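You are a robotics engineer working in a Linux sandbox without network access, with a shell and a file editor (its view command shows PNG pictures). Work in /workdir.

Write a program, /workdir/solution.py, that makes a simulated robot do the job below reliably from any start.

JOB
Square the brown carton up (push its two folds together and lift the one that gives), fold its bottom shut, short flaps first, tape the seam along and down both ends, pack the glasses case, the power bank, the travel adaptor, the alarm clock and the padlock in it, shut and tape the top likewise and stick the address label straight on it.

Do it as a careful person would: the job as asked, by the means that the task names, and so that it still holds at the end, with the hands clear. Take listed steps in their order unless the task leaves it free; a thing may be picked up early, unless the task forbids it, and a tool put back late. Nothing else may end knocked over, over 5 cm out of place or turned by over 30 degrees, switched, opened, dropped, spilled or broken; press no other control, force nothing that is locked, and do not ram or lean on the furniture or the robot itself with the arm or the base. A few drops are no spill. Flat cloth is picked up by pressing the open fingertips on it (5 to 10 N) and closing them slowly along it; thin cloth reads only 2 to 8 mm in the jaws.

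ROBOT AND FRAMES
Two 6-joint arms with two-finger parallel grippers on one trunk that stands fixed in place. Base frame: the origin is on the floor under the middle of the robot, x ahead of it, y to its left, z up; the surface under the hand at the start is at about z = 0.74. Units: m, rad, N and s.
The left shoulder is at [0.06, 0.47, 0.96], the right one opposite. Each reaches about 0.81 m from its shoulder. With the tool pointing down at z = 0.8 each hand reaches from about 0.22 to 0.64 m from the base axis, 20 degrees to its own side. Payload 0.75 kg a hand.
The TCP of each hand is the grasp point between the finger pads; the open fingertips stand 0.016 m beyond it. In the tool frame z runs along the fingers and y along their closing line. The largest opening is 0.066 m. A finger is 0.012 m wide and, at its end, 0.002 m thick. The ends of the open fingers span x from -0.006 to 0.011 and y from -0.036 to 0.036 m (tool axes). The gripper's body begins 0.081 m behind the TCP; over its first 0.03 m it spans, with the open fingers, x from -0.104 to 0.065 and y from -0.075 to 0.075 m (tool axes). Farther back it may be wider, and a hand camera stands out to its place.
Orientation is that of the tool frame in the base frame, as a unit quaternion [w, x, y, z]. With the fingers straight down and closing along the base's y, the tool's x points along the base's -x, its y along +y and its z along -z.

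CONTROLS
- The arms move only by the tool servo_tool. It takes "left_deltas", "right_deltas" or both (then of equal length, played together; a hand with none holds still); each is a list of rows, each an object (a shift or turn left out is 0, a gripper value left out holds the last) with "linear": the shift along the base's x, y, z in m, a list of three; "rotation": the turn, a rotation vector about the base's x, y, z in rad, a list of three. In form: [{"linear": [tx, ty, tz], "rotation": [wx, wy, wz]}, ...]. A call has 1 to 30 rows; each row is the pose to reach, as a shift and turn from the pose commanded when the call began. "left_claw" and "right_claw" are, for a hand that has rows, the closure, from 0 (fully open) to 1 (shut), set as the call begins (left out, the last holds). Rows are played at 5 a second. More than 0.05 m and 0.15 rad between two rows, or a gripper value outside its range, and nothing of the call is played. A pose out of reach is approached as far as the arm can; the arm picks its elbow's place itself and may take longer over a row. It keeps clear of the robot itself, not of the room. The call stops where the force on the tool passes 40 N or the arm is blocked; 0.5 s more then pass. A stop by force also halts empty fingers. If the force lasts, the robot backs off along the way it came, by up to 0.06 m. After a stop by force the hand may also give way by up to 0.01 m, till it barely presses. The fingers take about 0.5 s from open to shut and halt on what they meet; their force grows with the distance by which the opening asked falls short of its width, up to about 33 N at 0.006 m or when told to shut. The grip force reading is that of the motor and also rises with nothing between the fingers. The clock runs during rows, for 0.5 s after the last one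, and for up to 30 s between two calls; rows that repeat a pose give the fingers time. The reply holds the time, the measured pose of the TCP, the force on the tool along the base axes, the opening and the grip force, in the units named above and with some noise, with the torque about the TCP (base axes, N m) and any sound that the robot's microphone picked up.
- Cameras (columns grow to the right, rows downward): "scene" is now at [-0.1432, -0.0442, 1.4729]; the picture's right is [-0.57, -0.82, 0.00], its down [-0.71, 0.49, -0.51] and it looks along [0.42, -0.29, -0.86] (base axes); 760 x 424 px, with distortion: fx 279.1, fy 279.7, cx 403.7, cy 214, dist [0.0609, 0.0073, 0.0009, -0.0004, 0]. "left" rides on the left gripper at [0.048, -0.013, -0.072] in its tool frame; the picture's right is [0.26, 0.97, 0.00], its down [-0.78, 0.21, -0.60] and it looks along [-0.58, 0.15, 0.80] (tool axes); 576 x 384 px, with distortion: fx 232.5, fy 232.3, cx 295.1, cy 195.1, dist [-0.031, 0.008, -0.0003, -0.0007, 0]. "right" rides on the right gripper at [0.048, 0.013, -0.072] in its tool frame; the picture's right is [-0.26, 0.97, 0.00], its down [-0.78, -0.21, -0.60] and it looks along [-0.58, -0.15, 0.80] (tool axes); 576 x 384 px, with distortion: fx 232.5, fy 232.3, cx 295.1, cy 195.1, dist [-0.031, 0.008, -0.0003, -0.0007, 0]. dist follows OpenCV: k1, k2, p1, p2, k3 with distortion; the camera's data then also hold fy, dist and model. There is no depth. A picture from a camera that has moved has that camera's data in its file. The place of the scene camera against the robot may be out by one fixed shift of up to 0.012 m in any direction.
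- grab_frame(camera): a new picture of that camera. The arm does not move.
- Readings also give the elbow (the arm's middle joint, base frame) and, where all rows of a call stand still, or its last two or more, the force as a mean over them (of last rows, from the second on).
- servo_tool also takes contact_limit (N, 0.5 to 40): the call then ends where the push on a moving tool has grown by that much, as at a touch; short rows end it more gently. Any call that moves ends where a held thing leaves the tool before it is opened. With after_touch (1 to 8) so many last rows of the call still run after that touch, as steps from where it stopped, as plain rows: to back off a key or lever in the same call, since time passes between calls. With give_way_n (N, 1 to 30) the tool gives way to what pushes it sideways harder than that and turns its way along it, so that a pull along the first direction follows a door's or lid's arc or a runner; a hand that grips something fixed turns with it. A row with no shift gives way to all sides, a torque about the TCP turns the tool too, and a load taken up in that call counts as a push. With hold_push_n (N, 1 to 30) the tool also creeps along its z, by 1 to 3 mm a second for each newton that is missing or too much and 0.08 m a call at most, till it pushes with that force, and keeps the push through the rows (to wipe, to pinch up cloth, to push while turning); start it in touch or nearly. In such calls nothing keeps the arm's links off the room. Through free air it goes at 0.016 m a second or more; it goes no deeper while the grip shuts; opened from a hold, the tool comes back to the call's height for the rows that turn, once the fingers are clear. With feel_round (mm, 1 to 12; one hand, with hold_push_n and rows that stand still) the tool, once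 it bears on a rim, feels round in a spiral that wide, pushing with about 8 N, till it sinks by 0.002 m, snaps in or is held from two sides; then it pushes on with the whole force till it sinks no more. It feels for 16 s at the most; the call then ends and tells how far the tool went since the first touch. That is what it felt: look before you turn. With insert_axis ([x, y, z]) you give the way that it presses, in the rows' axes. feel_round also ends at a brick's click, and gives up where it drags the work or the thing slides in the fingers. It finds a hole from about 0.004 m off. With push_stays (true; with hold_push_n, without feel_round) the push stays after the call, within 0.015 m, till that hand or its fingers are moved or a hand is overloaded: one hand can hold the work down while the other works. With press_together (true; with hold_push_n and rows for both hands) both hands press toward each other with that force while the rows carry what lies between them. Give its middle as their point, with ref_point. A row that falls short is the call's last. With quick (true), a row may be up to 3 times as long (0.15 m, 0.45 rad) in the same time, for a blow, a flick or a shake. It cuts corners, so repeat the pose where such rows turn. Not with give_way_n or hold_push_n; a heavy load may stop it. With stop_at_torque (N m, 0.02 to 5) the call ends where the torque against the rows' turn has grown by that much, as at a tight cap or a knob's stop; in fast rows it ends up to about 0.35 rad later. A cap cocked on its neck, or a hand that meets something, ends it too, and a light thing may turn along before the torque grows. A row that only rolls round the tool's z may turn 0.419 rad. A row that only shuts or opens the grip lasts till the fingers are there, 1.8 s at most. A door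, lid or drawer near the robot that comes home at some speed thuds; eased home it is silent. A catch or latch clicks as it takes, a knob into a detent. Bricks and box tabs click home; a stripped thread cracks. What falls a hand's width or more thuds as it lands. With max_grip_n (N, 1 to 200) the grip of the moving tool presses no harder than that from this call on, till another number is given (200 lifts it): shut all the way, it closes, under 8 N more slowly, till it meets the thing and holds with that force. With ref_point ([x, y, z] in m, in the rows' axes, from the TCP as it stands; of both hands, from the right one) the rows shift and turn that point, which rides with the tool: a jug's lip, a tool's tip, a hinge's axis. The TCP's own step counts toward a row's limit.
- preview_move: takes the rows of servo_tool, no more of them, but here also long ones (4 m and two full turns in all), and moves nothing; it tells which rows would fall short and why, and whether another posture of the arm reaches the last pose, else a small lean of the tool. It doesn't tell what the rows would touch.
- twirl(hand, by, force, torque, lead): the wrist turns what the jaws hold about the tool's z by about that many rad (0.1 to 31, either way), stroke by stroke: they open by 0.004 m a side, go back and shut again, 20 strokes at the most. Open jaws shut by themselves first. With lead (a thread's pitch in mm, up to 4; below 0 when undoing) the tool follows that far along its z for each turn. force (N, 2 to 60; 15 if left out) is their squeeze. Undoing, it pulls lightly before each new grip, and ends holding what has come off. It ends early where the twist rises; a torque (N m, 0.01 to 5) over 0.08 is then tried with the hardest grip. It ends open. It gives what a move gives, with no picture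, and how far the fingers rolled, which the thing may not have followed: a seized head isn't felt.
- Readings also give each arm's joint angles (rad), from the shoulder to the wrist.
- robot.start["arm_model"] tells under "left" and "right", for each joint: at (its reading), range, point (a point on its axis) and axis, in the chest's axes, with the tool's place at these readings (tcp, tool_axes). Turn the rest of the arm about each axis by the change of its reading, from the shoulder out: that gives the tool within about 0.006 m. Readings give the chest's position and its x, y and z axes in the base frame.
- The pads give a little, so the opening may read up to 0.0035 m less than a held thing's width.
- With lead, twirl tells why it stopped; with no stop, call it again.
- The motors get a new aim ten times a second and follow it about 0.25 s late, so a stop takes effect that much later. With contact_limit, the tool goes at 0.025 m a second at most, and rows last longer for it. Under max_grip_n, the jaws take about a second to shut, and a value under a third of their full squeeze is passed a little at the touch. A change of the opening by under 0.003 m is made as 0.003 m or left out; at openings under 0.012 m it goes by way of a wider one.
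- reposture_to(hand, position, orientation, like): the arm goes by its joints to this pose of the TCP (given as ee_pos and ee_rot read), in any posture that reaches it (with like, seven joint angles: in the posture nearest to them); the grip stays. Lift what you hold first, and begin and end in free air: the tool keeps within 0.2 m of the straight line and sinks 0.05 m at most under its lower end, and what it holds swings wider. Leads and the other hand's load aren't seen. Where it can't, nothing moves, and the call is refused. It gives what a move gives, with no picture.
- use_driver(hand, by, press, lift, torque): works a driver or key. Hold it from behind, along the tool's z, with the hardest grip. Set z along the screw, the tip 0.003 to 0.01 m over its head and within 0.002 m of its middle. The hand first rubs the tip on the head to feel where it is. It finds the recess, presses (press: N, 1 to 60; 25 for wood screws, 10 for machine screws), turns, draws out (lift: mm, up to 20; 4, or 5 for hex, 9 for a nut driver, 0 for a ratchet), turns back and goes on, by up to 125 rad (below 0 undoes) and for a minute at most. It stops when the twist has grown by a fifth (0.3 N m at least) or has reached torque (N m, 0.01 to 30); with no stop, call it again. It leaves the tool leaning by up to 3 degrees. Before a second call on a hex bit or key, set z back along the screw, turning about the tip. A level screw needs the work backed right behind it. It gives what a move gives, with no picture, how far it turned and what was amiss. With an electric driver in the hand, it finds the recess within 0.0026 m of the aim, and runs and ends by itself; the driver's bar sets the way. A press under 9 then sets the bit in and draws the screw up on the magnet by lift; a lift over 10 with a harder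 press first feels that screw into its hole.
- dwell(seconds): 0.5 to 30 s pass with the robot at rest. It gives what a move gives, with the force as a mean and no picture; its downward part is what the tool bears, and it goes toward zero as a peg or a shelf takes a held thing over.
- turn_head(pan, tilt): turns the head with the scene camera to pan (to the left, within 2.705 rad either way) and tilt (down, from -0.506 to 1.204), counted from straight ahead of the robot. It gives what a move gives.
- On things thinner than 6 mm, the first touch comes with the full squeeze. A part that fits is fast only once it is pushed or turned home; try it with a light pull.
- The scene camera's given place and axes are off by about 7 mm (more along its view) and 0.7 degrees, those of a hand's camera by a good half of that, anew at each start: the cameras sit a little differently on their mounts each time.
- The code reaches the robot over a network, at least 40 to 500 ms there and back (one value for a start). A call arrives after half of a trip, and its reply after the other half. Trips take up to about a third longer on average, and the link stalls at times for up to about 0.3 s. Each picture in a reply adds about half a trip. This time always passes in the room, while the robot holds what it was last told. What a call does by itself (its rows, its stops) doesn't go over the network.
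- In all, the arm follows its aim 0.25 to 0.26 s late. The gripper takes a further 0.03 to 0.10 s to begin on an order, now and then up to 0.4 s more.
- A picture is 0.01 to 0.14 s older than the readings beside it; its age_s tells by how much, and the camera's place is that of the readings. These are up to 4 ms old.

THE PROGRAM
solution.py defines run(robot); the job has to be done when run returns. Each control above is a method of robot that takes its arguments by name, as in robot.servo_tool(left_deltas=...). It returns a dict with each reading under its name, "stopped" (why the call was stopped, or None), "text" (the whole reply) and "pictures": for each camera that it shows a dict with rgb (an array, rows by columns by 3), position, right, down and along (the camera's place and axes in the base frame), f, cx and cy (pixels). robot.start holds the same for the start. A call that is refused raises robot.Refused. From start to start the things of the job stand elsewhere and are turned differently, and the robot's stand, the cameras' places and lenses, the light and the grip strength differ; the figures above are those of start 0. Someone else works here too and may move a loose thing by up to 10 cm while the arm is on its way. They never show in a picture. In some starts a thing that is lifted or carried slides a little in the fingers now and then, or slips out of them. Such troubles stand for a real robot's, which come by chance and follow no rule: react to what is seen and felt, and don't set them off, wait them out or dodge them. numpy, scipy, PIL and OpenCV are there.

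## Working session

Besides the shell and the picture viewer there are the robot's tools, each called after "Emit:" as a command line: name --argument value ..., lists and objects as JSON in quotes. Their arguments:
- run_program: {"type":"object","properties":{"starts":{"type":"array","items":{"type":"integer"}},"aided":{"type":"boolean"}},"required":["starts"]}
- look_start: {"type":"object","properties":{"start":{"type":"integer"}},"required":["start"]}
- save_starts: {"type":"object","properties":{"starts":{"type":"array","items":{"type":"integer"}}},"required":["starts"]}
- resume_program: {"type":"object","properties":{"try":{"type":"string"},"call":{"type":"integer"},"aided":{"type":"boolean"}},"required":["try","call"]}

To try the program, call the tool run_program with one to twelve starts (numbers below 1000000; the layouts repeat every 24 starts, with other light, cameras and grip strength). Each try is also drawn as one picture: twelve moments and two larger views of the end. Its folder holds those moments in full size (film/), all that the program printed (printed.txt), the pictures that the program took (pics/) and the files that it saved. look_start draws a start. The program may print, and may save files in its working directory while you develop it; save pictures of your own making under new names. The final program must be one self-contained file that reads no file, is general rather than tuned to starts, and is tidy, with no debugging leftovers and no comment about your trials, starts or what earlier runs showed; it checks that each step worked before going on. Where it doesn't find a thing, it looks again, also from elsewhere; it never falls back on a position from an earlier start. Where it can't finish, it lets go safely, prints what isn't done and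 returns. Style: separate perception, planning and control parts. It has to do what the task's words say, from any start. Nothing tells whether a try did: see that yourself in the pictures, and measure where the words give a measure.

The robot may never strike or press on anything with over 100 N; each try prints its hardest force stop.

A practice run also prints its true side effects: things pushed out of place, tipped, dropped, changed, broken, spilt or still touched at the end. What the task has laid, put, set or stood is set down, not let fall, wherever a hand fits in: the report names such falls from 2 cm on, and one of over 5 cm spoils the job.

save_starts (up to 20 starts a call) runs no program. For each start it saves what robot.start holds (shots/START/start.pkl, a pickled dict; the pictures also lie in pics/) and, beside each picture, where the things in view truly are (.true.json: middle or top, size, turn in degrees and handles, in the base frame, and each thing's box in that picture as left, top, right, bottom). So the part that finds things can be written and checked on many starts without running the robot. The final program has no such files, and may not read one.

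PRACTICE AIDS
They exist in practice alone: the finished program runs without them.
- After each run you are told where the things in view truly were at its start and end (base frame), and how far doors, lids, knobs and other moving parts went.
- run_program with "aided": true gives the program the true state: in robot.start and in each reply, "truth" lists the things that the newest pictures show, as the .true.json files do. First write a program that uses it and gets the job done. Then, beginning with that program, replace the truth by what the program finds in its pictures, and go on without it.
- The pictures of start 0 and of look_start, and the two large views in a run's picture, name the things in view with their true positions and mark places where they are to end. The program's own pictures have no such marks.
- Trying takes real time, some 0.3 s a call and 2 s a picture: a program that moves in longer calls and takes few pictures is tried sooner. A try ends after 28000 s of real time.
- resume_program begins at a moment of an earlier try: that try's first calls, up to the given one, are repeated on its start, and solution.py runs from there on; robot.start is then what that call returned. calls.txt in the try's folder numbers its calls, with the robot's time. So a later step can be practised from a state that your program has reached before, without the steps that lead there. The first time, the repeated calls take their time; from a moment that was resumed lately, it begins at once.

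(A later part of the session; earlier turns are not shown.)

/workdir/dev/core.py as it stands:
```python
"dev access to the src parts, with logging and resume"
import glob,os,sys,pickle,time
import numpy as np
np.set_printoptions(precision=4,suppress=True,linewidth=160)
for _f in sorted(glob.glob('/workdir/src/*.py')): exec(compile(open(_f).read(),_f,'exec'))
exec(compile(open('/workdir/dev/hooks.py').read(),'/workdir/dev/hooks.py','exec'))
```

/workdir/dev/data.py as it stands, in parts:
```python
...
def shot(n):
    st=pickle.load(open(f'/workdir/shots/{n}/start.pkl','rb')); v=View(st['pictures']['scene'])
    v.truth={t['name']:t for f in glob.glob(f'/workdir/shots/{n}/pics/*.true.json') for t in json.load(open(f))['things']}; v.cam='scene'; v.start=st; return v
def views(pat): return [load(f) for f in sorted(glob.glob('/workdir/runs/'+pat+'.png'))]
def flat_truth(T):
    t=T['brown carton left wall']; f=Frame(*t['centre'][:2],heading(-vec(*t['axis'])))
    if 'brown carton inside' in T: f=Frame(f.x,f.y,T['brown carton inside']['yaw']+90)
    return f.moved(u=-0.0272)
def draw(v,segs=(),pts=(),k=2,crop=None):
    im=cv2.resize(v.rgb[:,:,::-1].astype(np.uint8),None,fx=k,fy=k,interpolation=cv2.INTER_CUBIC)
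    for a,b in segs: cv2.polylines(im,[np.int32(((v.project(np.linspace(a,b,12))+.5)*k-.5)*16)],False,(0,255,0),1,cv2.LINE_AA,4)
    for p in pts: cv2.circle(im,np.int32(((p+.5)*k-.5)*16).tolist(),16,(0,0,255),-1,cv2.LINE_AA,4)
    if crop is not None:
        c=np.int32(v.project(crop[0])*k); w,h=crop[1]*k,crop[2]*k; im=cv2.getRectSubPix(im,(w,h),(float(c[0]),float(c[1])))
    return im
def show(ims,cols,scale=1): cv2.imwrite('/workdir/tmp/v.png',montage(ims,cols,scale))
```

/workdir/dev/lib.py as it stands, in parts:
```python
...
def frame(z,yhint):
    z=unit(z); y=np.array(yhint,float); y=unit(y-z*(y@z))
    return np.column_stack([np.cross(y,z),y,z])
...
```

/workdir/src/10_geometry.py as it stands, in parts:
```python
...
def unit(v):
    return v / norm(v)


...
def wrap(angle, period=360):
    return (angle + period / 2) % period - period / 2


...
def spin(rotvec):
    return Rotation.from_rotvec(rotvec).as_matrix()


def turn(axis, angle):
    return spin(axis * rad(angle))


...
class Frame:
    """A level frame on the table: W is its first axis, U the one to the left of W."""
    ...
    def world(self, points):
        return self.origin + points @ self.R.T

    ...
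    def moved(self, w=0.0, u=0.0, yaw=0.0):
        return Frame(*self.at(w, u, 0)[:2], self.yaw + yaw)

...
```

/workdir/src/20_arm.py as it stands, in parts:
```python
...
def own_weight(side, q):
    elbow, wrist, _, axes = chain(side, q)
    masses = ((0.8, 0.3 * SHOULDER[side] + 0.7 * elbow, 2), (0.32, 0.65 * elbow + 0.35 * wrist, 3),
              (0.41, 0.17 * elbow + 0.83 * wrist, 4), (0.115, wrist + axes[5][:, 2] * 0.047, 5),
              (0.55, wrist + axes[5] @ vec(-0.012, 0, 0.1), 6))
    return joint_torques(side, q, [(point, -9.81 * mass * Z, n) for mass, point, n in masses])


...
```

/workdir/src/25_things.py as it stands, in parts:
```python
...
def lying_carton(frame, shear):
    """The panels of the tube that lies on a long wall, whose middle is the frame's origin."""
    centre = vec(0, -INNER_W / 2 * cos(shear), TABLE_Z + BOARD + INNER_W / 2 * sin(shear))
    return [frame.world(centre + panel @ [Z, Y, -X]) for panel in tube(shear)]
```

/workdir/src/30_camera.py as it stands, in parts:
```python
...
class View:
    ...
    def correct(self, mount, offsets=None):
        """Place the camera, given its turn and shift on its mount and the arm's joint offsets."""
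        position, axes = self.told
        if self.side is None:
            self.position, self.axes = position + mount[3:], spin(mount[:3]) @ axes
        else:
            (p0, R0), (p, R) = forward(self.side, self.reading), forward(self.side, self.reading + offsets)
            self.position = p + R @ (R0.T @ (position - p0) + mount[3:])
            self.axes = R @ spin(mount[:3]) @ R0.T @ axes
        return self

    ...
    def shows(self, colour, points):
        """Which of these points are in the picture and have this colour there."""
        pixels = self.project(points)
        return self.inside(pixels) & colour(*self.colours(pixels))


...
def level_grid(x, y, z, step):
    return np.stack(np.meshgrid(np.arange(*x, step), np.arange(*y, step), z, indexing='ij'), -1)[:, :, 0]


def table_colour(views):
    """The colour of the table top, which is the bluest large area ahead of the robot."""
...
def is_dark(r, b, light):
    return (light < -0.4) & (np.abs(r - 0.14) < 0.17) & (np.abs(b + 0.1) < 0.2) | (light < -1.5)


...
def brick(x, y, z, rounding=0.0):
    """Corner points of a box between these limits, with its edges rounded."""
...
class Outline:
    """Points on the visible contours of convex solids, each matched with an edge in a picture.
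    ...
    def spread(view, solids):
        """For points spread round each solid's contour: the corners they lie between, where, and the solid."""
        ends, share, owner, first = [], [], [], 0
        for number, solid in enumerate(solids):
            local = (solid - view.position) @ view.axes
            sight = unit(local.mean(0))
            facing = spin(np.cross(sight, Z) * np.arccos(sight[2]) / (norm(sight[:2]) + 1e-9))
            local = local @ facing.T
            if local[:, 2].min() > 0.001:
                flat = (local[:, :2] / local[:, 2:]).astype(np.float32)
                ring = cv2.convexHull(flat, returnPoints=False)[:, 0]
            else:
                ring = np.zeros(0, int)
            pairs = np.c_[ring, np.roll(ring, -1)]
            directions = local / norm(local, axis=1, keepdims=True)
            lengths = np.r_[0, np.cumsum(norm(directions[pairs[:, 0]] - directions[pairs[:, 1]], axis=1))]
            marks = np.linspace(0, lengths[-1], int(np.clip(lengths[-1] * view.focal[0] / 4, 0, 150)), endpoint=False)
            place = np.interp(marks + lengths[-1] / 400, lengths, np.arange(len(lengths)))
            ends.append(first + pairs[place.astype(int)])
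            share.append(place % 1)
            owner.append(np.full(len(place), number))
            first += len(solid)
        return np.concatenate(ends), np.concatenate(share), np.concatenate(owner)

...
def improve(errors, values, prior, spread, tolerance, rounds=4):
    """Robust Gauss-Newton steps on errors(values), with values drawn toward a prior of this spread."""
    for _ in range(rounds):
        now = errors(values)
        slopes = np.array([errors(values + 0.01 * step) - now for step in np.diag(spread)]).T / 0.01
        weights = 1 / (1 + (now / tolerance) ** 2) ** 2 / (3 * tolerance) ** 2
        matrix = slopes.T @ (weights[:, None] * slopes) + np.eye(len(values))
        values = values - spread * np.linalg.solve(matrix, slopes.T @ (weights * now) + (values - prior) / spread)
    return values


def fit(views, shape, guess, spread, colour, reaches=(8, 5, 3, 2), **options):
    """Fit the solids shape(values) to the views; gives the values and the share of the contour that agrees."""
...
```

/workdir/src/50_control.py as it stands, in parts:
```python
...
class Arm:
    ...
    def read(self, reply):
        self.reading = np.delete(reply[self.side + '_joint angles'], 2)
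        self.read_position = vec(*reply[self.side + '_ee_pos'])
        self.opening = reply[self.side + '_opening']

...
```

```bash
cd /workdir && python3 - <<'E'
s=open('/workdir/src/30_camera.py').read()
a=s.index("            local = (solid - view.position) @ view.axes\n            sight"); b=s.index("            lengths = np.r_[0")
s=s[:a]+'''            directions = np.r_[[ZERO], solid - view.position]
            hull = ConvexHull(directions)
            touching = (hull.simplices == 0).any(1)
            pairs = np.sort(hull.simplices[touching])[:, 1:] - 1
            directions = directions[1:] / norm(directions[1:], axis=1, keepdims=True)
            backward = (np.cross(*directions[pairs.T]) * hull.equations[touching, :3]).sum(1) > 0
            pairs[backward] = pairs[backward, ::-1]
'''+s[b:]
open('/workdir/src/30_camera.py','w').write(s)
E
cat > src/32_calibration.py <<'E'
# ======================================================================== perception: calibration

SCENE_SPREAD = np.r_[rad([0.6] * 3), [0.009] * 3]
OFFSET_SPREAD = rad([2.5] * 6)
MOUNT_SPREAD = np.r_[rad([0.35] * 3), [0.003] * 3]


def table_top(x0, x1, y0, y1, yaw):
    return Frame(0, 0, yaw).world(np.array([(x, y, TABLE_Z) for x in (x0, x1) for y in (y0, y1)]))


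def finger_faces(side):
    """The open fingers' ends as the hand's camera sees them, in the tool frame."""
    far = np.array([(-0.0115, 0.035, -0.02), (-0.0015, 0.0336, 0.016), (0.0086, 0.0336, 0.016), (0.0151, 0.052, -0.02)])
    near = np.array([(-0.0104, 0.035, -0.02), (-0.0014, 0.0328, 0.016), (0.0092, 0.0328, 0.016), (0.0153, 0.052, -0.02)])
    toward = 1 if side == 'right' else -1
    return far * (1, -toward, 1), near * (1, toward, 1)


class Calibration:
    """Fits an arm's joint offsets and its camera's mount to pictures of the flat carton, the table and the fingers.

    The scene camera's error, the table's edges and the carton's place are fitted along with them.
    """

    def __init__(self, scene, views, scene_error, table, carton, scene_known):
        self.scene, self.views = scene, views
        self.prior = np.r_[np.zeros(12), scene_error, table, carton.x, carton.y, carton.yaw]
        self.spread = np.r_[OFFSET_SPREAD, MOUNT_SPREAD, SCENE_SPREAD * (0.05 if scene_known else 1),
                            0.03, 0.03, 0.03, 0.03, 0.5, 0.02, 0.02, 2]
        self.panels = np.array(lying_carton(Frame(0, 0, 0), 2))

    def place(self, values):
        """Put the cameras where these values have them; gives (view, solids, colour, cover) for all that is seen."""
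        offsets, mount, scene_error, table, carton = np.split(values, [6, 12, 18, 23])
        panels, top = Frame(*carton).world(self.panels), [table_top(*table)]
        sights = []
        for view in [self.scene.correct(scene_error)] + [view.correct(mount, offsets) for view in self.views]:
            sights += [(view, panels, is_board, is_dark), (view, top, is_table, is_dark)]
        for view in self.views[:3]:
            p, R = view.hand
            sights += [(view, [p + face @ R.T], is_dark, is_dark) for face in finger_faces(view.side)]
        return sights

    def solve(self):
        """Gives offsets, mount, scene error, table, carton, and the share of the carton's edges that agree."""
        values = self.prior
        for reach in (26, 18, 12, 7, 4, 2.5, 2):
            outlines = [Outline(view, solids, colour, reach, cover) for view, solids, colour, cover in self.place(values)]

            def errors(trial):
                return np.concatenate([outline.errors(np.concatenate(sight[1]))
                                       for outline, sight in zip(outlines, self.place(trial))])

            values = improve(errors, values, self.prior, self.spread, reach / 2, 2)
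        self.outlines=outlines
        misses = np.concatenate([outline.errors(np.concatenate(sight[1]))
                                 for outline, sight in zip(outlines, self.place(values)) if sight[2] is is_board])
        return *np.split(values, [6, 12, 18, 23]), np.mean(np.abs(misses) < 1.2)


E
python3 - <<'E'
s=open('/workdir/src/30_camera.py').read()
s=s.replace("""            self.axes = R @ spin(mount[:3]) @ R0.T @ axes
""","""            self.axes, self.hand = R @ spin(mount[:3]) @ R0.T @ axes, (p, R)
""")
open('/workdir/src/30_camera.py','w').write(s)
E
cat > src/34_finding.py <<'E'
# ======================================================================== perception: finding things

def patches(view, colour, z, area, step=0.003):
    """The connected patches of a colour on the level z, largest first, each as its points."""
    grid = level_grid(area[:2], area[2:], z, step)
    mask = cv2.morphologyEx(view.shows(colour, grid).astype(np.uint8), cv2.MORPH_OPEN, np.ones((2, 2)))
    count, labels, stats, _ = cv2.connectedComponentsWithStats(mask, connectivity=4)
    return [grid[labels == 1 + i] for i in np.argsort(-stats[1:, cv2.CC_STAT_AREA])[:12]]


def rectangle(points):
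    """The least rectangle round some points: a frame with W along its longer side, its length and its width."""
    centre, (a, b), angle = cv2.minAreaRect(points[:, :2].astype(np.float32))
    return Frame(*centre, angle + 90 * (b > a)), max(a, b), min(a, b)


def find_table(view):
    """The table's edges: least and most x, least and most y, and its turn."""
    points = patches(view, is_table, TABLE_Z, (0.1, 1.4, -1.4, 0.8), 0.005)[0]
    low, high = np.percentile(points, (0.3, 99.7), axis=0)
    return vec(low[0], high[0], low[1], high[1], 0)


def find_flat_carton(view, table):
    """The frame of the flat carton, or None."""
    for points in patches(view, is_board, TABLE_Z + 0.01, (table[0] + 0.012, 0.8, table[2] + 0.02, table[3] - 0.02))[:2]:
        middle, length, _ = rectangle(points)
        guess = Frame(middle.x, middle.y, wrap(middle.yaw - 90, 180)).moved(u=INNER_W / 2)
        values, share = fit([view], lambda v: lying_carton(Frame(*v), 2), (guess.x, guess.y, guess.yaw),
                            (0.03, 0.03, 8), is_board, (12, 8, 4, 2))
        if share > 0.4:
            return Frame(*values)
    return None


E
cat > tmp/t.py <<'E'
import sys; sys.path.insert(0,'/workdir/dev')
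from data import *
for n in (6,8,9,10,11):
    V=views(f'090_start{n}/my/*'); v=V[0]; f=flat_truth(shot(n).truth); v.table_colour=table_colour([v]); table=find_table(v); c=find_flat_carton(v,table); err=np.zeros(6); print(n,f,c,table)
    for k in ('right','left'):
        H=[x for x in V if x.cam==k][1:]; tc=table_colour(H)
        for x in H: x.table_colour=tc
        t=time.time(); C=Calibration(v,H,err,table,c,k=='left'); off,m,err,table,c,q=C.solve(); c=Frame(*c)
        print(' ',k[0],deg(off).round(2),deg(m[:3]).round(2),(m[3:]*1e3).round(1),deg(err[:3]).round(2),(err[3:]*1e3).round(1),table.round(3),c,round(q,2),round(time.time()-t,1))
        if n==9 and k=='right': show([draw(x,pts=np.concatenate([o.found for o in C.outlines if o.view is x]),k=1) for x in [v]+H[:5]],2)
E
python3 tmp/t.py
```

```text
6 (0.5328, -0.1878, -29.0) (0.5589, -0.1335, -28.9) [ 0.26   1.1   -0.315  0.42   0.   ]
  r [-0.36 -0.04 -0.43  1.55  1.35  3.59] [-0.12 -0.37 -0.04] [2.  1.  0.2] [ 0.1  -0.1   0.06] [-0.5  0.8  0.1] [ 0.251  1.109 -0.315  0.421  0.076] (0.5467, -0.1579, -29.2) 0.92 1.6
  l [-0.49 -0.12  0.27 -0.47  1.48  1.67] [-0.11 -0.5   0.01] [ 0.6  2.9 -2.4] [ 0.1  -0.1   0.06] [-0.5  0.8  0.1] [ 0.251  1.109 -0.312  0.421  0.162] (0.5328, -0.1819, -29.3) 0.99 1.5
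8 (0.4124, -0.2122, 3.0) (0.4184, -0.2107, 3.3) [ 0.265  1.12  -0.94   0.42   0.   ]
  r [ 0.2  -0.05 -0.31 -0.23 -1.23 -0.85] [-0.31 -0.02 -0.17] [-1.8  2.3 -1.2] [ 0.03  0.15 -0.09] [ 5.6 -0.8  0.3] [ 0.259  1.121 -0.952  0.416  0.18 ] (0.4205, -0.2119, 3.2) 0.91 1.6
  l [-0.69 -0.17  0.37  0.64 -0.12 -0.08] [-0.26  0.07  0.13] [ 1.1 -5.3 -2. ] [ 0.04  0.16 -0.09] [ 5.6 -0.8  0.3] [ 0.259  1.122 -0.95   0.415  0.181] (0.4193, -0.2103, 3.2) 0.97 1.7
9 (0.5237, -0.2579, -9.0) (0.5307, -0.2804, -9.0) [ 0.32   1.145 -1.015  0.335  0.   ]
  r [ 0.23  0.18 -0.13 -5.29  1.44 -1.36] [-0.45 -0.18  0.04] [ 0.7  2.6 -3.6] [ 0.37 -0.1   0.07] [-10.5   2.5   1.5] [ 0.302  1.149 -1.008  0.347 -0.366] (0.5225, -0.2723, -9.1) 0.9 1.6
  l [ 0.    0.08  0.22 -0.02  0.81 -0.88] [-0.24  0.46 -0.06] [ 0.1  2.7 -1.6] [ 0.37 -0.1   0.07] [-10.5   2.5   1.5] [ 0.301  1.149 -1.01   0.346 -0.249] (0.5211, -0.2587, -9.0) 0.97 1.5
10 (0.4970, -0.2442, 0.0) (0.5209, -0.2476, 1.1) [ 0.325  1.185 -1.005  0.375  0.   ]
  r [-1.72 -0.83  0.66  4.99 -1.32  1.67] [-0.12  0.25 -0.09] [-1.5  0.5 -5.1] [ 0.42  0.45 -0.56] [-3.7  4.4 -3. ] [ 0.304  1.163 -0.995  0.366  0.297] (0.5017, -0.2427, 0.2) 0.88 1.6
  l [-1.46 -0.18 -0.13  2.57  1.56  0.04] [-0.04 -0.04  0.01] [ 3.  -1.1  0.6] [ 0.42  0.45 -0.56] [-3.7  4.4 -3.1] [ 0.304  1.164 -1.     0.364  0.416] (0.5005, -0.2421, 0.4) 0.98 1.5
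11 (0.5071, -0.1421, -4.0) (0.5263, -0.1531, -4.0) [ 0.38   1.245 -0.86   0.51   0.   ]
  r [-0.6  -0.08 -0.16 -0.27  0.94  1.65] [ 0.18 -0.37  0.16] [ 5.5 -0.2 -3.2] [0.02 0.35 0.16] [-3.3  3.1 -3.4] [ 0.356  1.22  -0.849  0.514 -0.295] (0.5112, -0.1471, -4.5) 0.91 1.5
  l [-0.23 -0.03  0.17  0.4  -0.23 -0.14] [-0.63 -0.04 -0.  ] [ 2.3 -0.9 -1. ] [0.02 0.35 0.16] [-3.4  3.1 -3.4] [ 0.356  1.218 -0.849  0.514 -0.298] (0.5101, -0.1420, -4.3) 0.91 1.5
```

View /workdir/tmp/v.png

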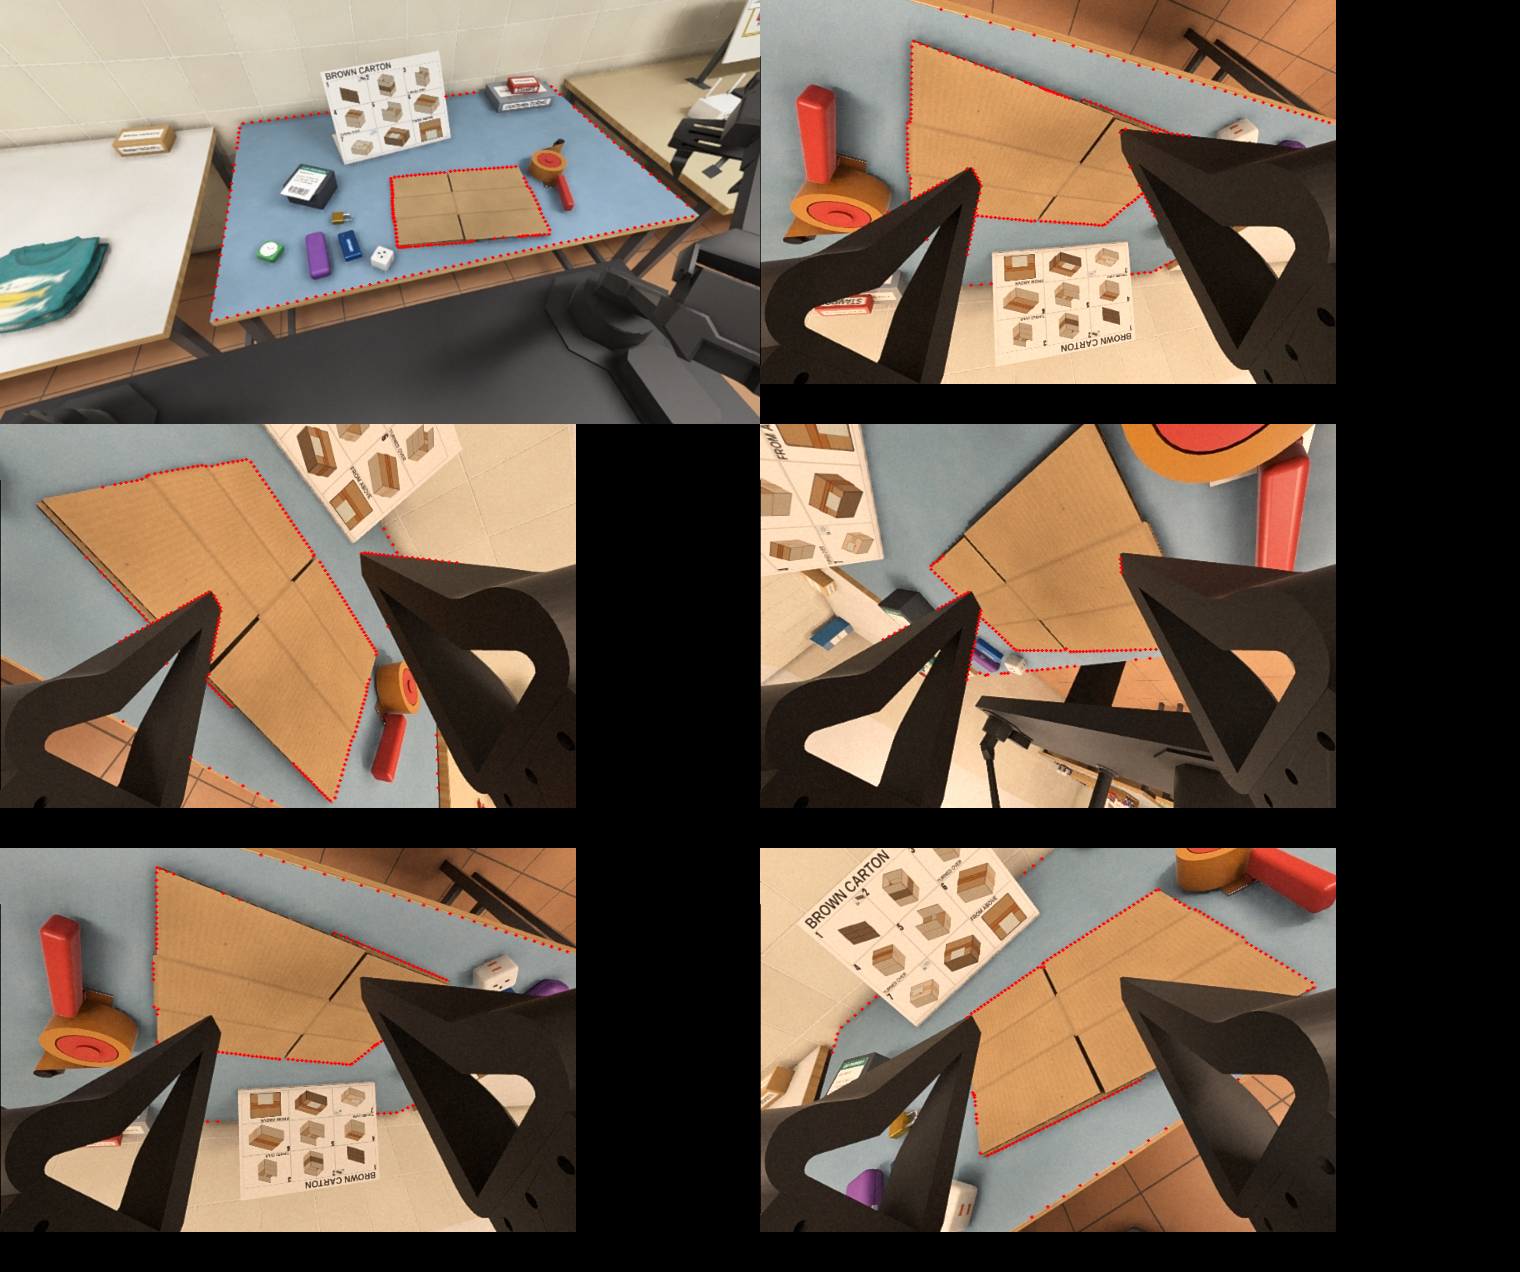

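```bash
cd /workdir && python3 - <<'E'
s=open('/workdir/src/32_calibration.py').read()
s=s[:s.index("class Calibration:")]+'''class Calibration:
    """Fits joint offsets and camera mounts to pictures of the flat carton, the table's edges and the fingers."""

    def __init__(self, table):
        self.values, self.spreads = {}, {}
        self.sessions = {}
        self.panels = np.array(lying_carton(Frame(0, 0, 0), 2))
        self.unknown('scene', np.zeros(6), SCENE_SPREAD)
        self.unknown('table', table, (0.03, 0.03, 0.03, 0.03, 0.1))

    def unknown(self, name, guess, spread):
        self.values[name], self.spreads[name] = vec(*guess), vec(*spread)

    def add(self, side, scene, views, carton):
        """One hand's pictures of the carton, with a picture of the scene while it lay there."""
        self.sessions[side] = scene, views
        self.unknown((side, 'offsets'), np.zeros(6), OFFSET_SPREAD)
        self.unknown((side, 'mount'), np.zeros(6), MOUNT_SPREAD)
        self.unknown((side, 'carton'), (carton.x, carton.y, carton.yaw), (0.03, 0.03, 3))

    def sights(self, vector):
        """Put the cameras where this vector of unknowns has them; gives (view, solids, colour) for all in sight."""
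        self.values = dict(zip(self.values, np.split(vector, np.cumsum([len(v) for v in self.values.values()]))))
        top, sights = [table_top(*self.values['table'])], []
        for side, (scene, views) in self.sessions.items():
            panels = Frame(*self.values[side, 'carton']).world(self.panels)
            scene.correct(self.values['scene'])
            for view in views:
                view.correct(self.values[side, 'mount'], self.values[side, 'offsets'])
            for view in [scene] + views:
                sights += [(view, panels, is_board), (view, top, is_table)]
            for view in views[:3]:
                p, R = view.hand
                sights += [(view, [p + face @ R.T], is_dark) for face in finger_faces(side)]
        return sights

    def solve(self):
        """Improve the values; gives the share of the matched edges that then agree."""
        vector, spread = np.concatenate(list(self.values.values())), np.concatenate(list(self.spreads.values()))
        prior = np.concatenate([v * (name == 'table' or 'carton' in name) for name, v in self.values.items()])
        for reach in (26, 18, 12, 7, 4, 3, 2):
            outlines = [Outline(*sight, reach) for sight in self.sights(vector)]

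            def errors(trial):
                return np.concatenate([outline.errors(np.concatenate(sight[1]))
                                       for outline, sight in zip(outlines, self.sights(trial))])

            vector = improve(errors, vector, prior, spread, reach / 2, 3)
        self.outlines=outlines
        return np.mean(np.abs(errors(vector)) < 1.2)


'''
s=s.replace("prior = np.concatenate([v * (name == 'table' or 'carton' in name) for name, v in self.values.items()])","prior = np.concatenate(list(self.priors.values()))")
s=s.replace("self.values, self.spreads = {}, {}","self.values, self.priors, self.spreads = {}, {}, {}").replace("self.values[name], self.spreads[name] = vec(*guess), vec(*spread)","self.values[name] = self.priors[name] = vec(*guess)\n        self.spreads[name] = vec(*spread)")
open('/workdir/src/32_calibration.py','w').write(s)
s=open('/workdir/src/34_finding.py').read()
s=s.replace("""    points = patches(view, is_table, TABLE_Z, (0.1, 1.4, -1.4, 0.8), 0.005)[0]
""","""    parts = patches(view, is_table, TABLE_Z, (0.1, 1.4, -1.4, 0.8), 0.005)
    points = np.concatenate([part for part in parts if len(part) > 0.15 * len(parts[0])])
""")
open('/workdir/src/34_finding.py','w').write(s)
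s=open('/workdir/src/30_camera.py').read()
s=s.replace("""    return (light < -0.4) & (np.abs(r - 0.14) < 0.17) & (np.abs(b + 0.1) < 0.2) | (light < -1.5)
""","""    grey = (np.abs(r - 0.17) < 0.1) & (np.abs(b + 0.1) < 0.1)
    return grey & (light < -0.35) | (np.abs(r - 0.14) < 0.2) & (np.abs(b + 0.1) < 0.2) & (light < -0.8) | (light < -1.5)
""")
s=s.replace("(3 * tolerance) ** 2","(1.5 * tolerance) ** 2")
open('/workdir/src/30_camera.py','w').write(s)
E
cat > tmp/t.py <<'E'
import sys; sys.path.insert(0,'/workdir/dev')
from data import *
for n in (6,8,9,10,11):
    V=views(f'090_start{n}/my/*'); v=V[0]; f=flat_truth(shot(n).truth); v.table_colour=table_colour([v]); table=find_table(v); c=find_flat_carton(v,table); print(n,f,c,table); C=Calibration(table)
    for k in ('right','left'):
        H=[x for x in V if x.cam==k][1:]; tc=table_colour(H)
        for x in H: x.table_colour=tc
        t=time.time(); C.add(k,v,H,c); q=C.solve(); X_=C.values; m=X_[k,'mount']; err=X_['scene']; c=Frame(*X_[k,'carton'])
        print(' ',k[0],deg(X_[k,'offsets']).round(2),deg(m[:3]).round(2),(m[3:]*1e3).round(1),deg(err[:3]).round(2),(err[3:]*1e3).round(1),X_['table'].round(3),((c.origin-f.origin)*1e3).round(1)[:2],round(c.yaw-f.yaw,2),round(q,2),round(time.time()-t,1))
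    print('    rms',[round(float(np.percentile(np.abs(o.errors(np.concatenate(s[1]))),80)),1) for o,s in zip(C.outlines,C.sights(np.concatenate(list(C.values.values())))) if s[2] is is_board])
E
python3 tmp/t.py
```

```text
6 (0.5328, -0.1878, -29.0) (0.5322, -0.1843, -29.2) [ 0.26   1.1   -0.945  0.42   0.   ]
  r [-0.47  0.4  -0.64  1.53  1.35  3.86] [-0.19 -0.38 -0.43] [ 2.8 -0.2 -1.6] [-0.17  0.04 -0.11] [ 2.6 -0.9 -3.3] [ 0.251  1.098 -0.957  0.411  0.005] [-2.   0.4] -0.19 0.92 1.8
  l [-0.31 -0.04  0.17 -0.45  1.48  1.86] [-0.09 -0.48  0.14] [ 0.7  3.1 -2.6] [0.08 0.   0.01] [ 1.3 -2.9 -3.4] [ 0.25   1.099 -0.949  0.415  0.018] [-2.2  4. ] -0.45 0.95 5.1
    rms [0.7, 0.7, 0.6, 0.9, 0.7, 0.8, 0.9, 1.3, 0.6, 0.4, 0.6, 0.5, 0.5, 0.4, 0.5, 0.6]
8 (0.4124, -0.2122, 3.0) (0.4184, -0.2107, 3.3) [ 0.265  1.12  -0.94   0.42   0.   ]
  r [ 0.25  0.13 -0.37 -0.19 -1.24 -0.66] [-0.35 -0.05 -0.15] [-1.5  2.8 -2.4] [-0.04  0.36 -0.29] [7.9 2.2 2.8] [ 0.259  1.118 -0.953  0.416  0.016] [7.5 0.5] 0.08 0.9 1.8
  l [-0.63 -0.16  0.4   0.67 -0.12 -0.2 ] [-0.31  0.09  0.06] [ 1.2 -5.5 -2.6] [ 0.05  0.42 -0.21] [8.3 1.5 2.4] [ 0.258  1.116 -0.948  0.417  0.072] [5.8 2.1] 0.07 0.94 5.2
    rms [0.4, 0.9, 0.8, 0.8, 0.3, 0.5, 1.3, 1.2, 0.6, 0.4, 0.3, 0.1, 0.3, 0.3, 0.5, 0.2]
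9 (0.5237, -0.2579, -9.0) (0.5316, -0.2805, -9.0) [ 0.32   1.145 -1.015  0.335  0.   ]
  r [ 0.85  0.12  0.   -5.24  1.44 -1.33] [-0.49 -0.18  0.23] [ 1.   3.  -4.5] [ 0.52 -0.16  0.47] [-17.5   0.8   3.5] [ 0.297  1.147 -1.007  0.351 -0.034] [ -4.  -10.4] 0.25 0.91 2.1
  l [ 0.14  0.1   0.23 -0.02  0.8  -0.84] [-0.21  0.44 -0.08] [ 0.4  2.7 -2.1] [ 0.47 -0.17  0.33] [-19.7   9.1   7. ] [ 0.298  1.151 -1.006  0.36  -0.145] [-4.8 -1.6] -0.04 0.92 6.3
    rms [1.1, 0.7, 1.0, 1.5, 0.9, 0.7, 0.4, 0.6, 1.4, 0.4, 0.4, 0.4, 0.4, 0.4, 0.4, 0.8]
10 (0.4970, -0.2442, 0.0) (0.5209, -0.2476, 1.1) [ 0.325  1.185 -1.005  0.375  0.   ]
  r [-1.83 -0.67  0.85  5.26 -1.38  1.9 ] [-0.16  0.43 -0.29] [-0.5 -0.2 -8.8] [ 0.32  0.54 -0.91] [-3.9  8.  -2.8] [ 0.302  1.157 -0.995  0.365  0.023] [2.1 0. ] -0.1 0.93 3.5
  l [-1.19 -0.19 -0.09  2.56  1.56  0.59] [-0.1  -0.12  0.54] [ 4.  -0.8  0.4] [ 0.17  0.5  -0.87] [-5.4 10.1 -4.2] [ 0.301  1.156 -0.998  0.363  0.16 ] [-0.3  0.6] 0.13 0.94 7.7
    rms [0.4, 1.0, 0.6, 0.8, 1.2, 0.7, 0.3, 0.5, 0.7, 0.4, 0.5, 0.4, 1.0, 0.4, 0.4, 0.4]
11 (0.5071, -0.1421, -4.0) (0.5263, -0.1539, -4.1) [ 0.38   1.245 -0.86   0.51   0.   ]
  r [-0.19  0.06  0.01 -0.14  1.01  1.96] [ 0.12 -0.47 -0.1 ] [ 6.9 -1.  -6.4] [-0.21  0.5   0.31] [-7.5  6.8 -2.3] [ 0.35   1.207 -0.852  0.512 -0.021] [-1.3 -3. ] -0.13 0.89 1.9
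  l [-0.05  0.04  0.24  0.47 -0.23  0.28] [-0.63 -0.25  0.24] [ 4.9 -1.7 -2.4] [-0.18  0.57  0.19] [-5.5  9.3 -1.5] [ 0.351  1.207 -0.848  0.514 -0.177] [-1.3  0.4] -0.35 0.91 6.1
    rms [0.9, 0.6, 0.7, 1.4, 0.9, 1.3, 1.1, 0.7, 0.9, 0.6, 0.9, 0.5, 0.5, 0.9, 0.7, 0.4]
```

```bash
cd /workdir && cat > tmp/t.py <<'E'
import sys; sys.path.insert(0,'/workdir/dev')
from data import *
import core
class C2(Calibration):
    def sights(s,vector):
        s.values=dict(zip(s.values,np.split(vector,np.cumsum([len(v) for v in s.values.values()]))))
        top,out=[table_top(*s.values['table'])],[]
        for side,(scene,views) in s.sessions.items():
            panels=Frame(*s.values[side,'carton']).world(s.panels); scene.correct(s.values['scene'])
            for v in views: v.correct(s.values[side,'mount'],s.values[side,'offsets']+v.g*s.values[side,'flex']+v.d*s.values[side,'lash'])
            for v in [scene]+views: out+=[(v,panels,is_board),(v,top,is_table)]
            for v in views[:3]:
                p,R=v.hand; out+=[(v,[p+f@R.T],is_dark) for f in finger_faces(side)]
        return out
for n in map(int,sys.argv[1:]):
    V=views(f'090_start{n}/my/*'); v=V[0]; f=flat_truth(shot(n).truth); v.table_colour=table_colour([v]); table=find_table(v); c=find_flat_carton(v,table); print(n)
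    for mode in ('','flex','sign','dir'):
        C=C2(table)
        for k in ('right','left'):
            H=[x for x in V if x.cam==k][1:]; tc=table_colour(H)
            for x in H: x.table_colour=tc; x.g=own_weight(k,x.reading); x.d=np.tanh(x.g/0.05) if mode=='sign' else x.arms[k].direction
            C.add(k,v,H,c); C.unknown((k,'flex'),np.zeros(6),rad([.01,.3,.3,1,1,.01])*(1 if mode=='flex' else 1e-3)); C.unknown((k,'lash'),np.zeros(6),rad([.3]*6)*(1 if mode in('sign','dir') else 1e-3))
        C.solve(); q=C.solve(); X_=C.values
        e=np.concatenate([o.errors(np.concatenate(s[1])) for o,s in zip(C.outlines,C.sights(np.concatenate(list(C.values.values()))))])
        print(' ',mode,len(e),np.percentile(np.abs(e),(50,80)).round(3),X_['table'].round(3),(X_['scene'][3:]*1e3).round(0))
        for k in ('right','left'): c2=Frame(*X_[k,'carton']); print('    ',k[0],deg(X_[k,'offsets']).round(2),deg(X_[k,'flex']+X_[k,'lash']).round(2),(X_[k,'mount'][3:]*1e3).round(1),((c2.origin-f.origin)*1e3).round(1)[:2],round(c2.yaw-f.yaw,2))
E
(python3 tmp/t.py 8 > tmp/a.txt &  python3 tmp/t.py 9 > tmp/b.txt; wait); cat tmp/a.txt tmp/b.txt
```

```text
8
   3053 [0.191 0.522] [ 0.258  1.116 -0.948  0.417  0.072] [8. 1. 2.]
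     r [ 0.41  0.14 -0.37 -0.18 -1.24 -0.6 ] [ 0. -0.  0.  0.  0. -0.] [-1.4  2.8 -2.5] [6.8 1.6] 0.19
     l [-0.63 -0.16  0.4   0.67 -0.12 -0.2 ] [-0. -0. -0.  0. -0. -0.] [ 1.2 -5.5 -2.6] [5.8 2.1] 0.07
  flex 3070 [0.212 0.496] [ 0.26   1.116 -0.949  0.416  0.135] [11.  0.  3.]
     r [ 0.24  0.31 -0.   -0.28 -1.22 -0.74] [-0.   -0.07 -0.16  0.31 -0.26  0.  ] [-1.9  2.2 -0.8] [8.5 0.4] 0.26
     l [-0.75 -0.01  0.49  0.68 -0.12 -0.27] [-0.   -0.01 -0.06  0.01 -0.02 -0.  ] [ 1.1 -5.5 -2.1] [7.7 2.1] 0.14
  sign 3078 [0.205 0.513] [ 0.258  1.114 -0.948  0.416  0.073] [9. 1. 3.]
     r [ 0.36 -0.06 -0.23 -0.2  -1.22 -0.72] [ 0.   -0.   -0.    0.12 -0.05  0.2 ] [-1.6  2.8 -2.2] [6.3 0.4] 0.24
     l [-0.6  -0.24  0.48  0.65 -0.12 -0.14] [ 0.   -0.    0.01  0.03  0.01 -0.  ] [ 1.2 -5.4 -2.2] [5.5 2.1] 0.06
  dir 3087 [0.186 0.495] [ 0.258  1.118 -0.948  0.418  0.056] [7. 1. 3.]
     r [ 0.24  0.02 -0.4  -0.05 -1.17 -0.67] [-0.01  0.05  0.21 -0.05  0.13 -0.06] [-1.6  2.8 -2.1] [6.9 1.4] 0.0
     l [-0.65 -0.16  0.38  0.82 -0.11 -0.34] [-0.01 -0.01 -0.04  0.01 -0.04 -0.01] [ 1.2 -5.7 -2.5] [5.8 2.1] 0.05
9
   3237 [0.296 0.746] [ 0.297  1.151 -1.006  0.36  -0.147] [-20.   9.   7.]
     r [ 1.04  0.03  0.11 -5.21  1.44 -1.13] [ 0. -0.  0. -0. -0.  0.] [ 1.   2.9 -4.1] [-4.4 -8.2] 0.2
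     l [ 0.15  0.11  0.22 -0.01  0.8  -0.84] [ 0. -0.  0.  0.  0.  0.] [ 0.4  2.7 -2.1] [-4.9 -1.6] -0.04
  flex 3288 [0.304 0.699] [ 0.298  1.15  -1.008  0.355 -0.029] [-19.   6.   5.]
     r [ 1.21 -0.13  1.15 -5.46  1.45 -0.64] [ 0.    0.01 -0.34  0.36 -0.39 -0.  ] [ 0.8  2.4 -2.5] [-3.8 -9.2] 0.26
     l [ 0.15  1.36  0.97 -0.19  0.8  -0.61] [ 0.   -0.16 -0.2   0.    0.16  0.  ] [ 0.4  2.9 -1.8] [-4.3 -1.1] 0.12
  sign 3243 [0.283 0.699] [ 0.298  1.151 -1.005  0.361 -0.057] [-20.  10.   7.]
     r [ 1.09 -0.04  0.07 -5.08  1.45 -1.2 ] [ 0.   -0.   -0.   -0.16  0.12 -0.11] [ 0.7  2.6 -3.5] [-3.8 -6.2] 0.32
     l [ 0.13  0.11  0.14 -0.05  0.8  -0.83] [0.   0.   0.   0.05 0.06 0.12] [ 0.4  2.6 -1.8] [-4.2 -1.4] 0.04
  dir 3236 [0.264 0.7  ] [ 0.298  1.152 -1.007  0.357 -0.065] [-19.   6.   6.]
     r [ 0.9  -0.09  0.01 -5.18  1.39 -1.1 ] [ 0.03  0.09  0.12 -0.01 -0.01  0.04] [ 0.9  2.7 -3. ] [-3.4 -9.1] 0.2
     l [ 0.11  0.07  0.26 -0.12  0.8  -0.76] [-0.   -0.02  0.02 -0.03 -0.02  0.03] [ 0.4  2.8 -2. ] [-4. -1.] 0.06
```

```bash
cd /workdir && cat > tmp/t.py <<'E'
import sys; sys.path.insert(0,'/workdir/dev')
from data import *
import core
def tube2(g):
    IU,IW,FL,inL,inS,sh,HH=g; shear=sh
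    across = IW * vec(sin(shear), -cos(shear), 0)
    ring = np.array([-IU * Y, IU * Y, IU * Y + 2 * across, 2 * across - IU * Y]) / 2
    panels = []
    for wall in range(4):
        a, b = ring[wall], ring[(wall + 1) % 4]
        along, half = unit(b - a), norm(b - a) / 2
        out = np.cross(Z, along)
        middle, hinge = (a + b + BOARD * out) / 2, HALF_HEIGHT - HH * (wall % 2); i=(inL,inS)[wall%2]
        panels.append(middle + brick((-half, half), (-BOARD / 2, BOARD / 2), (-hinge, hinge)) @ [along, out, Z])
        for end in (Z,-Z): panels.append(middle + hinge * end + brick((i - half, half - i), (-BOARD / 2, BOARD / 2), (0, FL)) @ [along,out,end])
    return np.array(panels)@[Z,Y,-X]+Z*(TABLE_Z+BOARD)
class C2(Calibration):
    def sights(s,vector):
        g=vector[11:18]
        if not np.array_equal(g,getattr(s,'g',None)): s.g=g.copy(); s.panels=tube2(g)
        return Calibration.sights(s,vector)
ims=[]
for n in map(int,sys.argv[1:]):
    V=views(f'090_start{n}/my/*'); v=V[0]; f=flat_truth(shot(n).truth); v.table_colour=table_colour([v]); table=find_table(v); print(n)
    C=C2(table); C.unknown('g',(.25,.195,.099,.003,.003,2,.0035),(.003,.003,.002,.003,.003,.3,.002))
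    for k in ('right','left'):
        H=[x for x in V if x.cam==k][1:]; tc=table_colour(H)
        for x in H: x.table_colour=tc
        C.add(k,v,H,f); C.unknown((k,'carton'),(f.x,f.y,f.yaw),(.0003,.0003,.3))
    C.solve(); X_=C.values; S=C.sights(np.concatenate(list(C.values.values())))
    e=np.concatenate([o.errors(np.concatenate(s[1])) for o,s in zip(C.outlines,S)])
    print(' ',len(e),np.percentile(np.abs(e),(50,80)).round(3),X_['table'].round(3),(X_['scene'][3:]*1e3).round(0),X_['g'])
    for k in ('right','left'): c2=Frame(*X_[k,'carton']); print('    ',k[0],deg(X_[k,'offsets']).round(2),(X_[k,'mount'][3:]*1e3).round(1),((c2.origin-f.origin)*1e3).round(1)[:2],round(c2.yaw-f.yaw,2))
    if n==9:
        segs=[(p[i],p[i|k]) for p in S[0][1] for i in range(8) for k in (1,2,4) if not i&k]
        H=[x for x in V if x.cam=='right'][1:]
        show([draw(x,segs,k=2)[:700,:800] for x in (H[1],H[5])],2)
E
(python3 tmp/t.py 8 10 6 > tmp/a.txt &  python3 tmp/t.py 9 11 > tmp/b.txt; wait); cat tmp/a.txt tmp/b.txt
```

```text
8
  3051 [0.219 0.587] [ 0.254  1.104 -0.947  0.41   0.05 ] [ 8.  3. -3.] [0.2515 0.1916 0.0969 0.0037 0.0035 2.4855 0.0017]
     r [ 0.64 -0.3   0.24 -0.02 -1.19 -0.35] [-1.4  2.9 -3.2] [0.4 0.1] 0.29
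     l [-0.35 -0.08  0.35  0.69 -0.12  0.19] [ 1.2 -5.3 -2.4] [-0.1  0.1] 0.11
10
  3221 [0.262 0.611] [ 0.301  1.153 -1.     0.361  0.208] [-4. 11. -5.] [0.2523 0.1946 0.0984 0.0045 0.0037 1.9285 0.0039]
     r [-1.84 -0.49  0.88  5.22 -1.39  1.61] [-0.6  0.2 -8.2] [0.4 0.1] 0.19
     l [-1.22 -0.22 -0.04  2.62  1.55  0.21] [ 2.9 -0.8  1. ] [-0.4 -0. ] 0.19
6
  3069 [0.267 0.603] [ 0.252  1.101 -0.964  0.41  -0.045] [ 2.  1. -3.] [0.2492 0.1979 0.0988 0.0036 0.0037 2.3453 0.004 ]
     r [-0.76  0.28 -0.56  1.51  1.37  3.64] [ 3.   0.1 -2.2] [-0.3 -0.1] -0.36
     l [-0.3   0.03 -0.21 -0.4   1.46  1.97] [-0.5  2.2  0.8] [-0.3  0.2] -0.29
9
  3208 [0.281 0.679] [ 0.3    1.157 -1.012  0.361  0.006] [-20.  12.   9.] [0.2457 0.205  0.0995 0.0033 0.0036 1.7547 0.0044]
     r [ 1.07  0.19 -0.29 -5.29  1.38 -1.09] [ 1.   3.  -3.2] [-0.2 -0.4] 0.32
     l [-0.07  0.4  -0.27  0.1   0.8  -0.78] [ 0.1  2.5 -2.1] [-0.4  0.2] 0.21
11
  2662 [0.293 0.719] [ 0.352  1.203 -0.85   0.511 -0.076] [-3. 11. -3.] [0.2494 0.1985 0.098  0.0039 0.0036 1.8468 0.0034]
     r [-0.21  0.19 -0.2  -0.21  0.94  2.09] [ 6.5 -1.2 -5.7] [-0.1 -0.2] -0.11
     l [-0.13  0.24 -0.04  0.51 -0.22  0.62] [ 4.5 -1.4 -1.6] [-0.3  0. ] 0.1
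```

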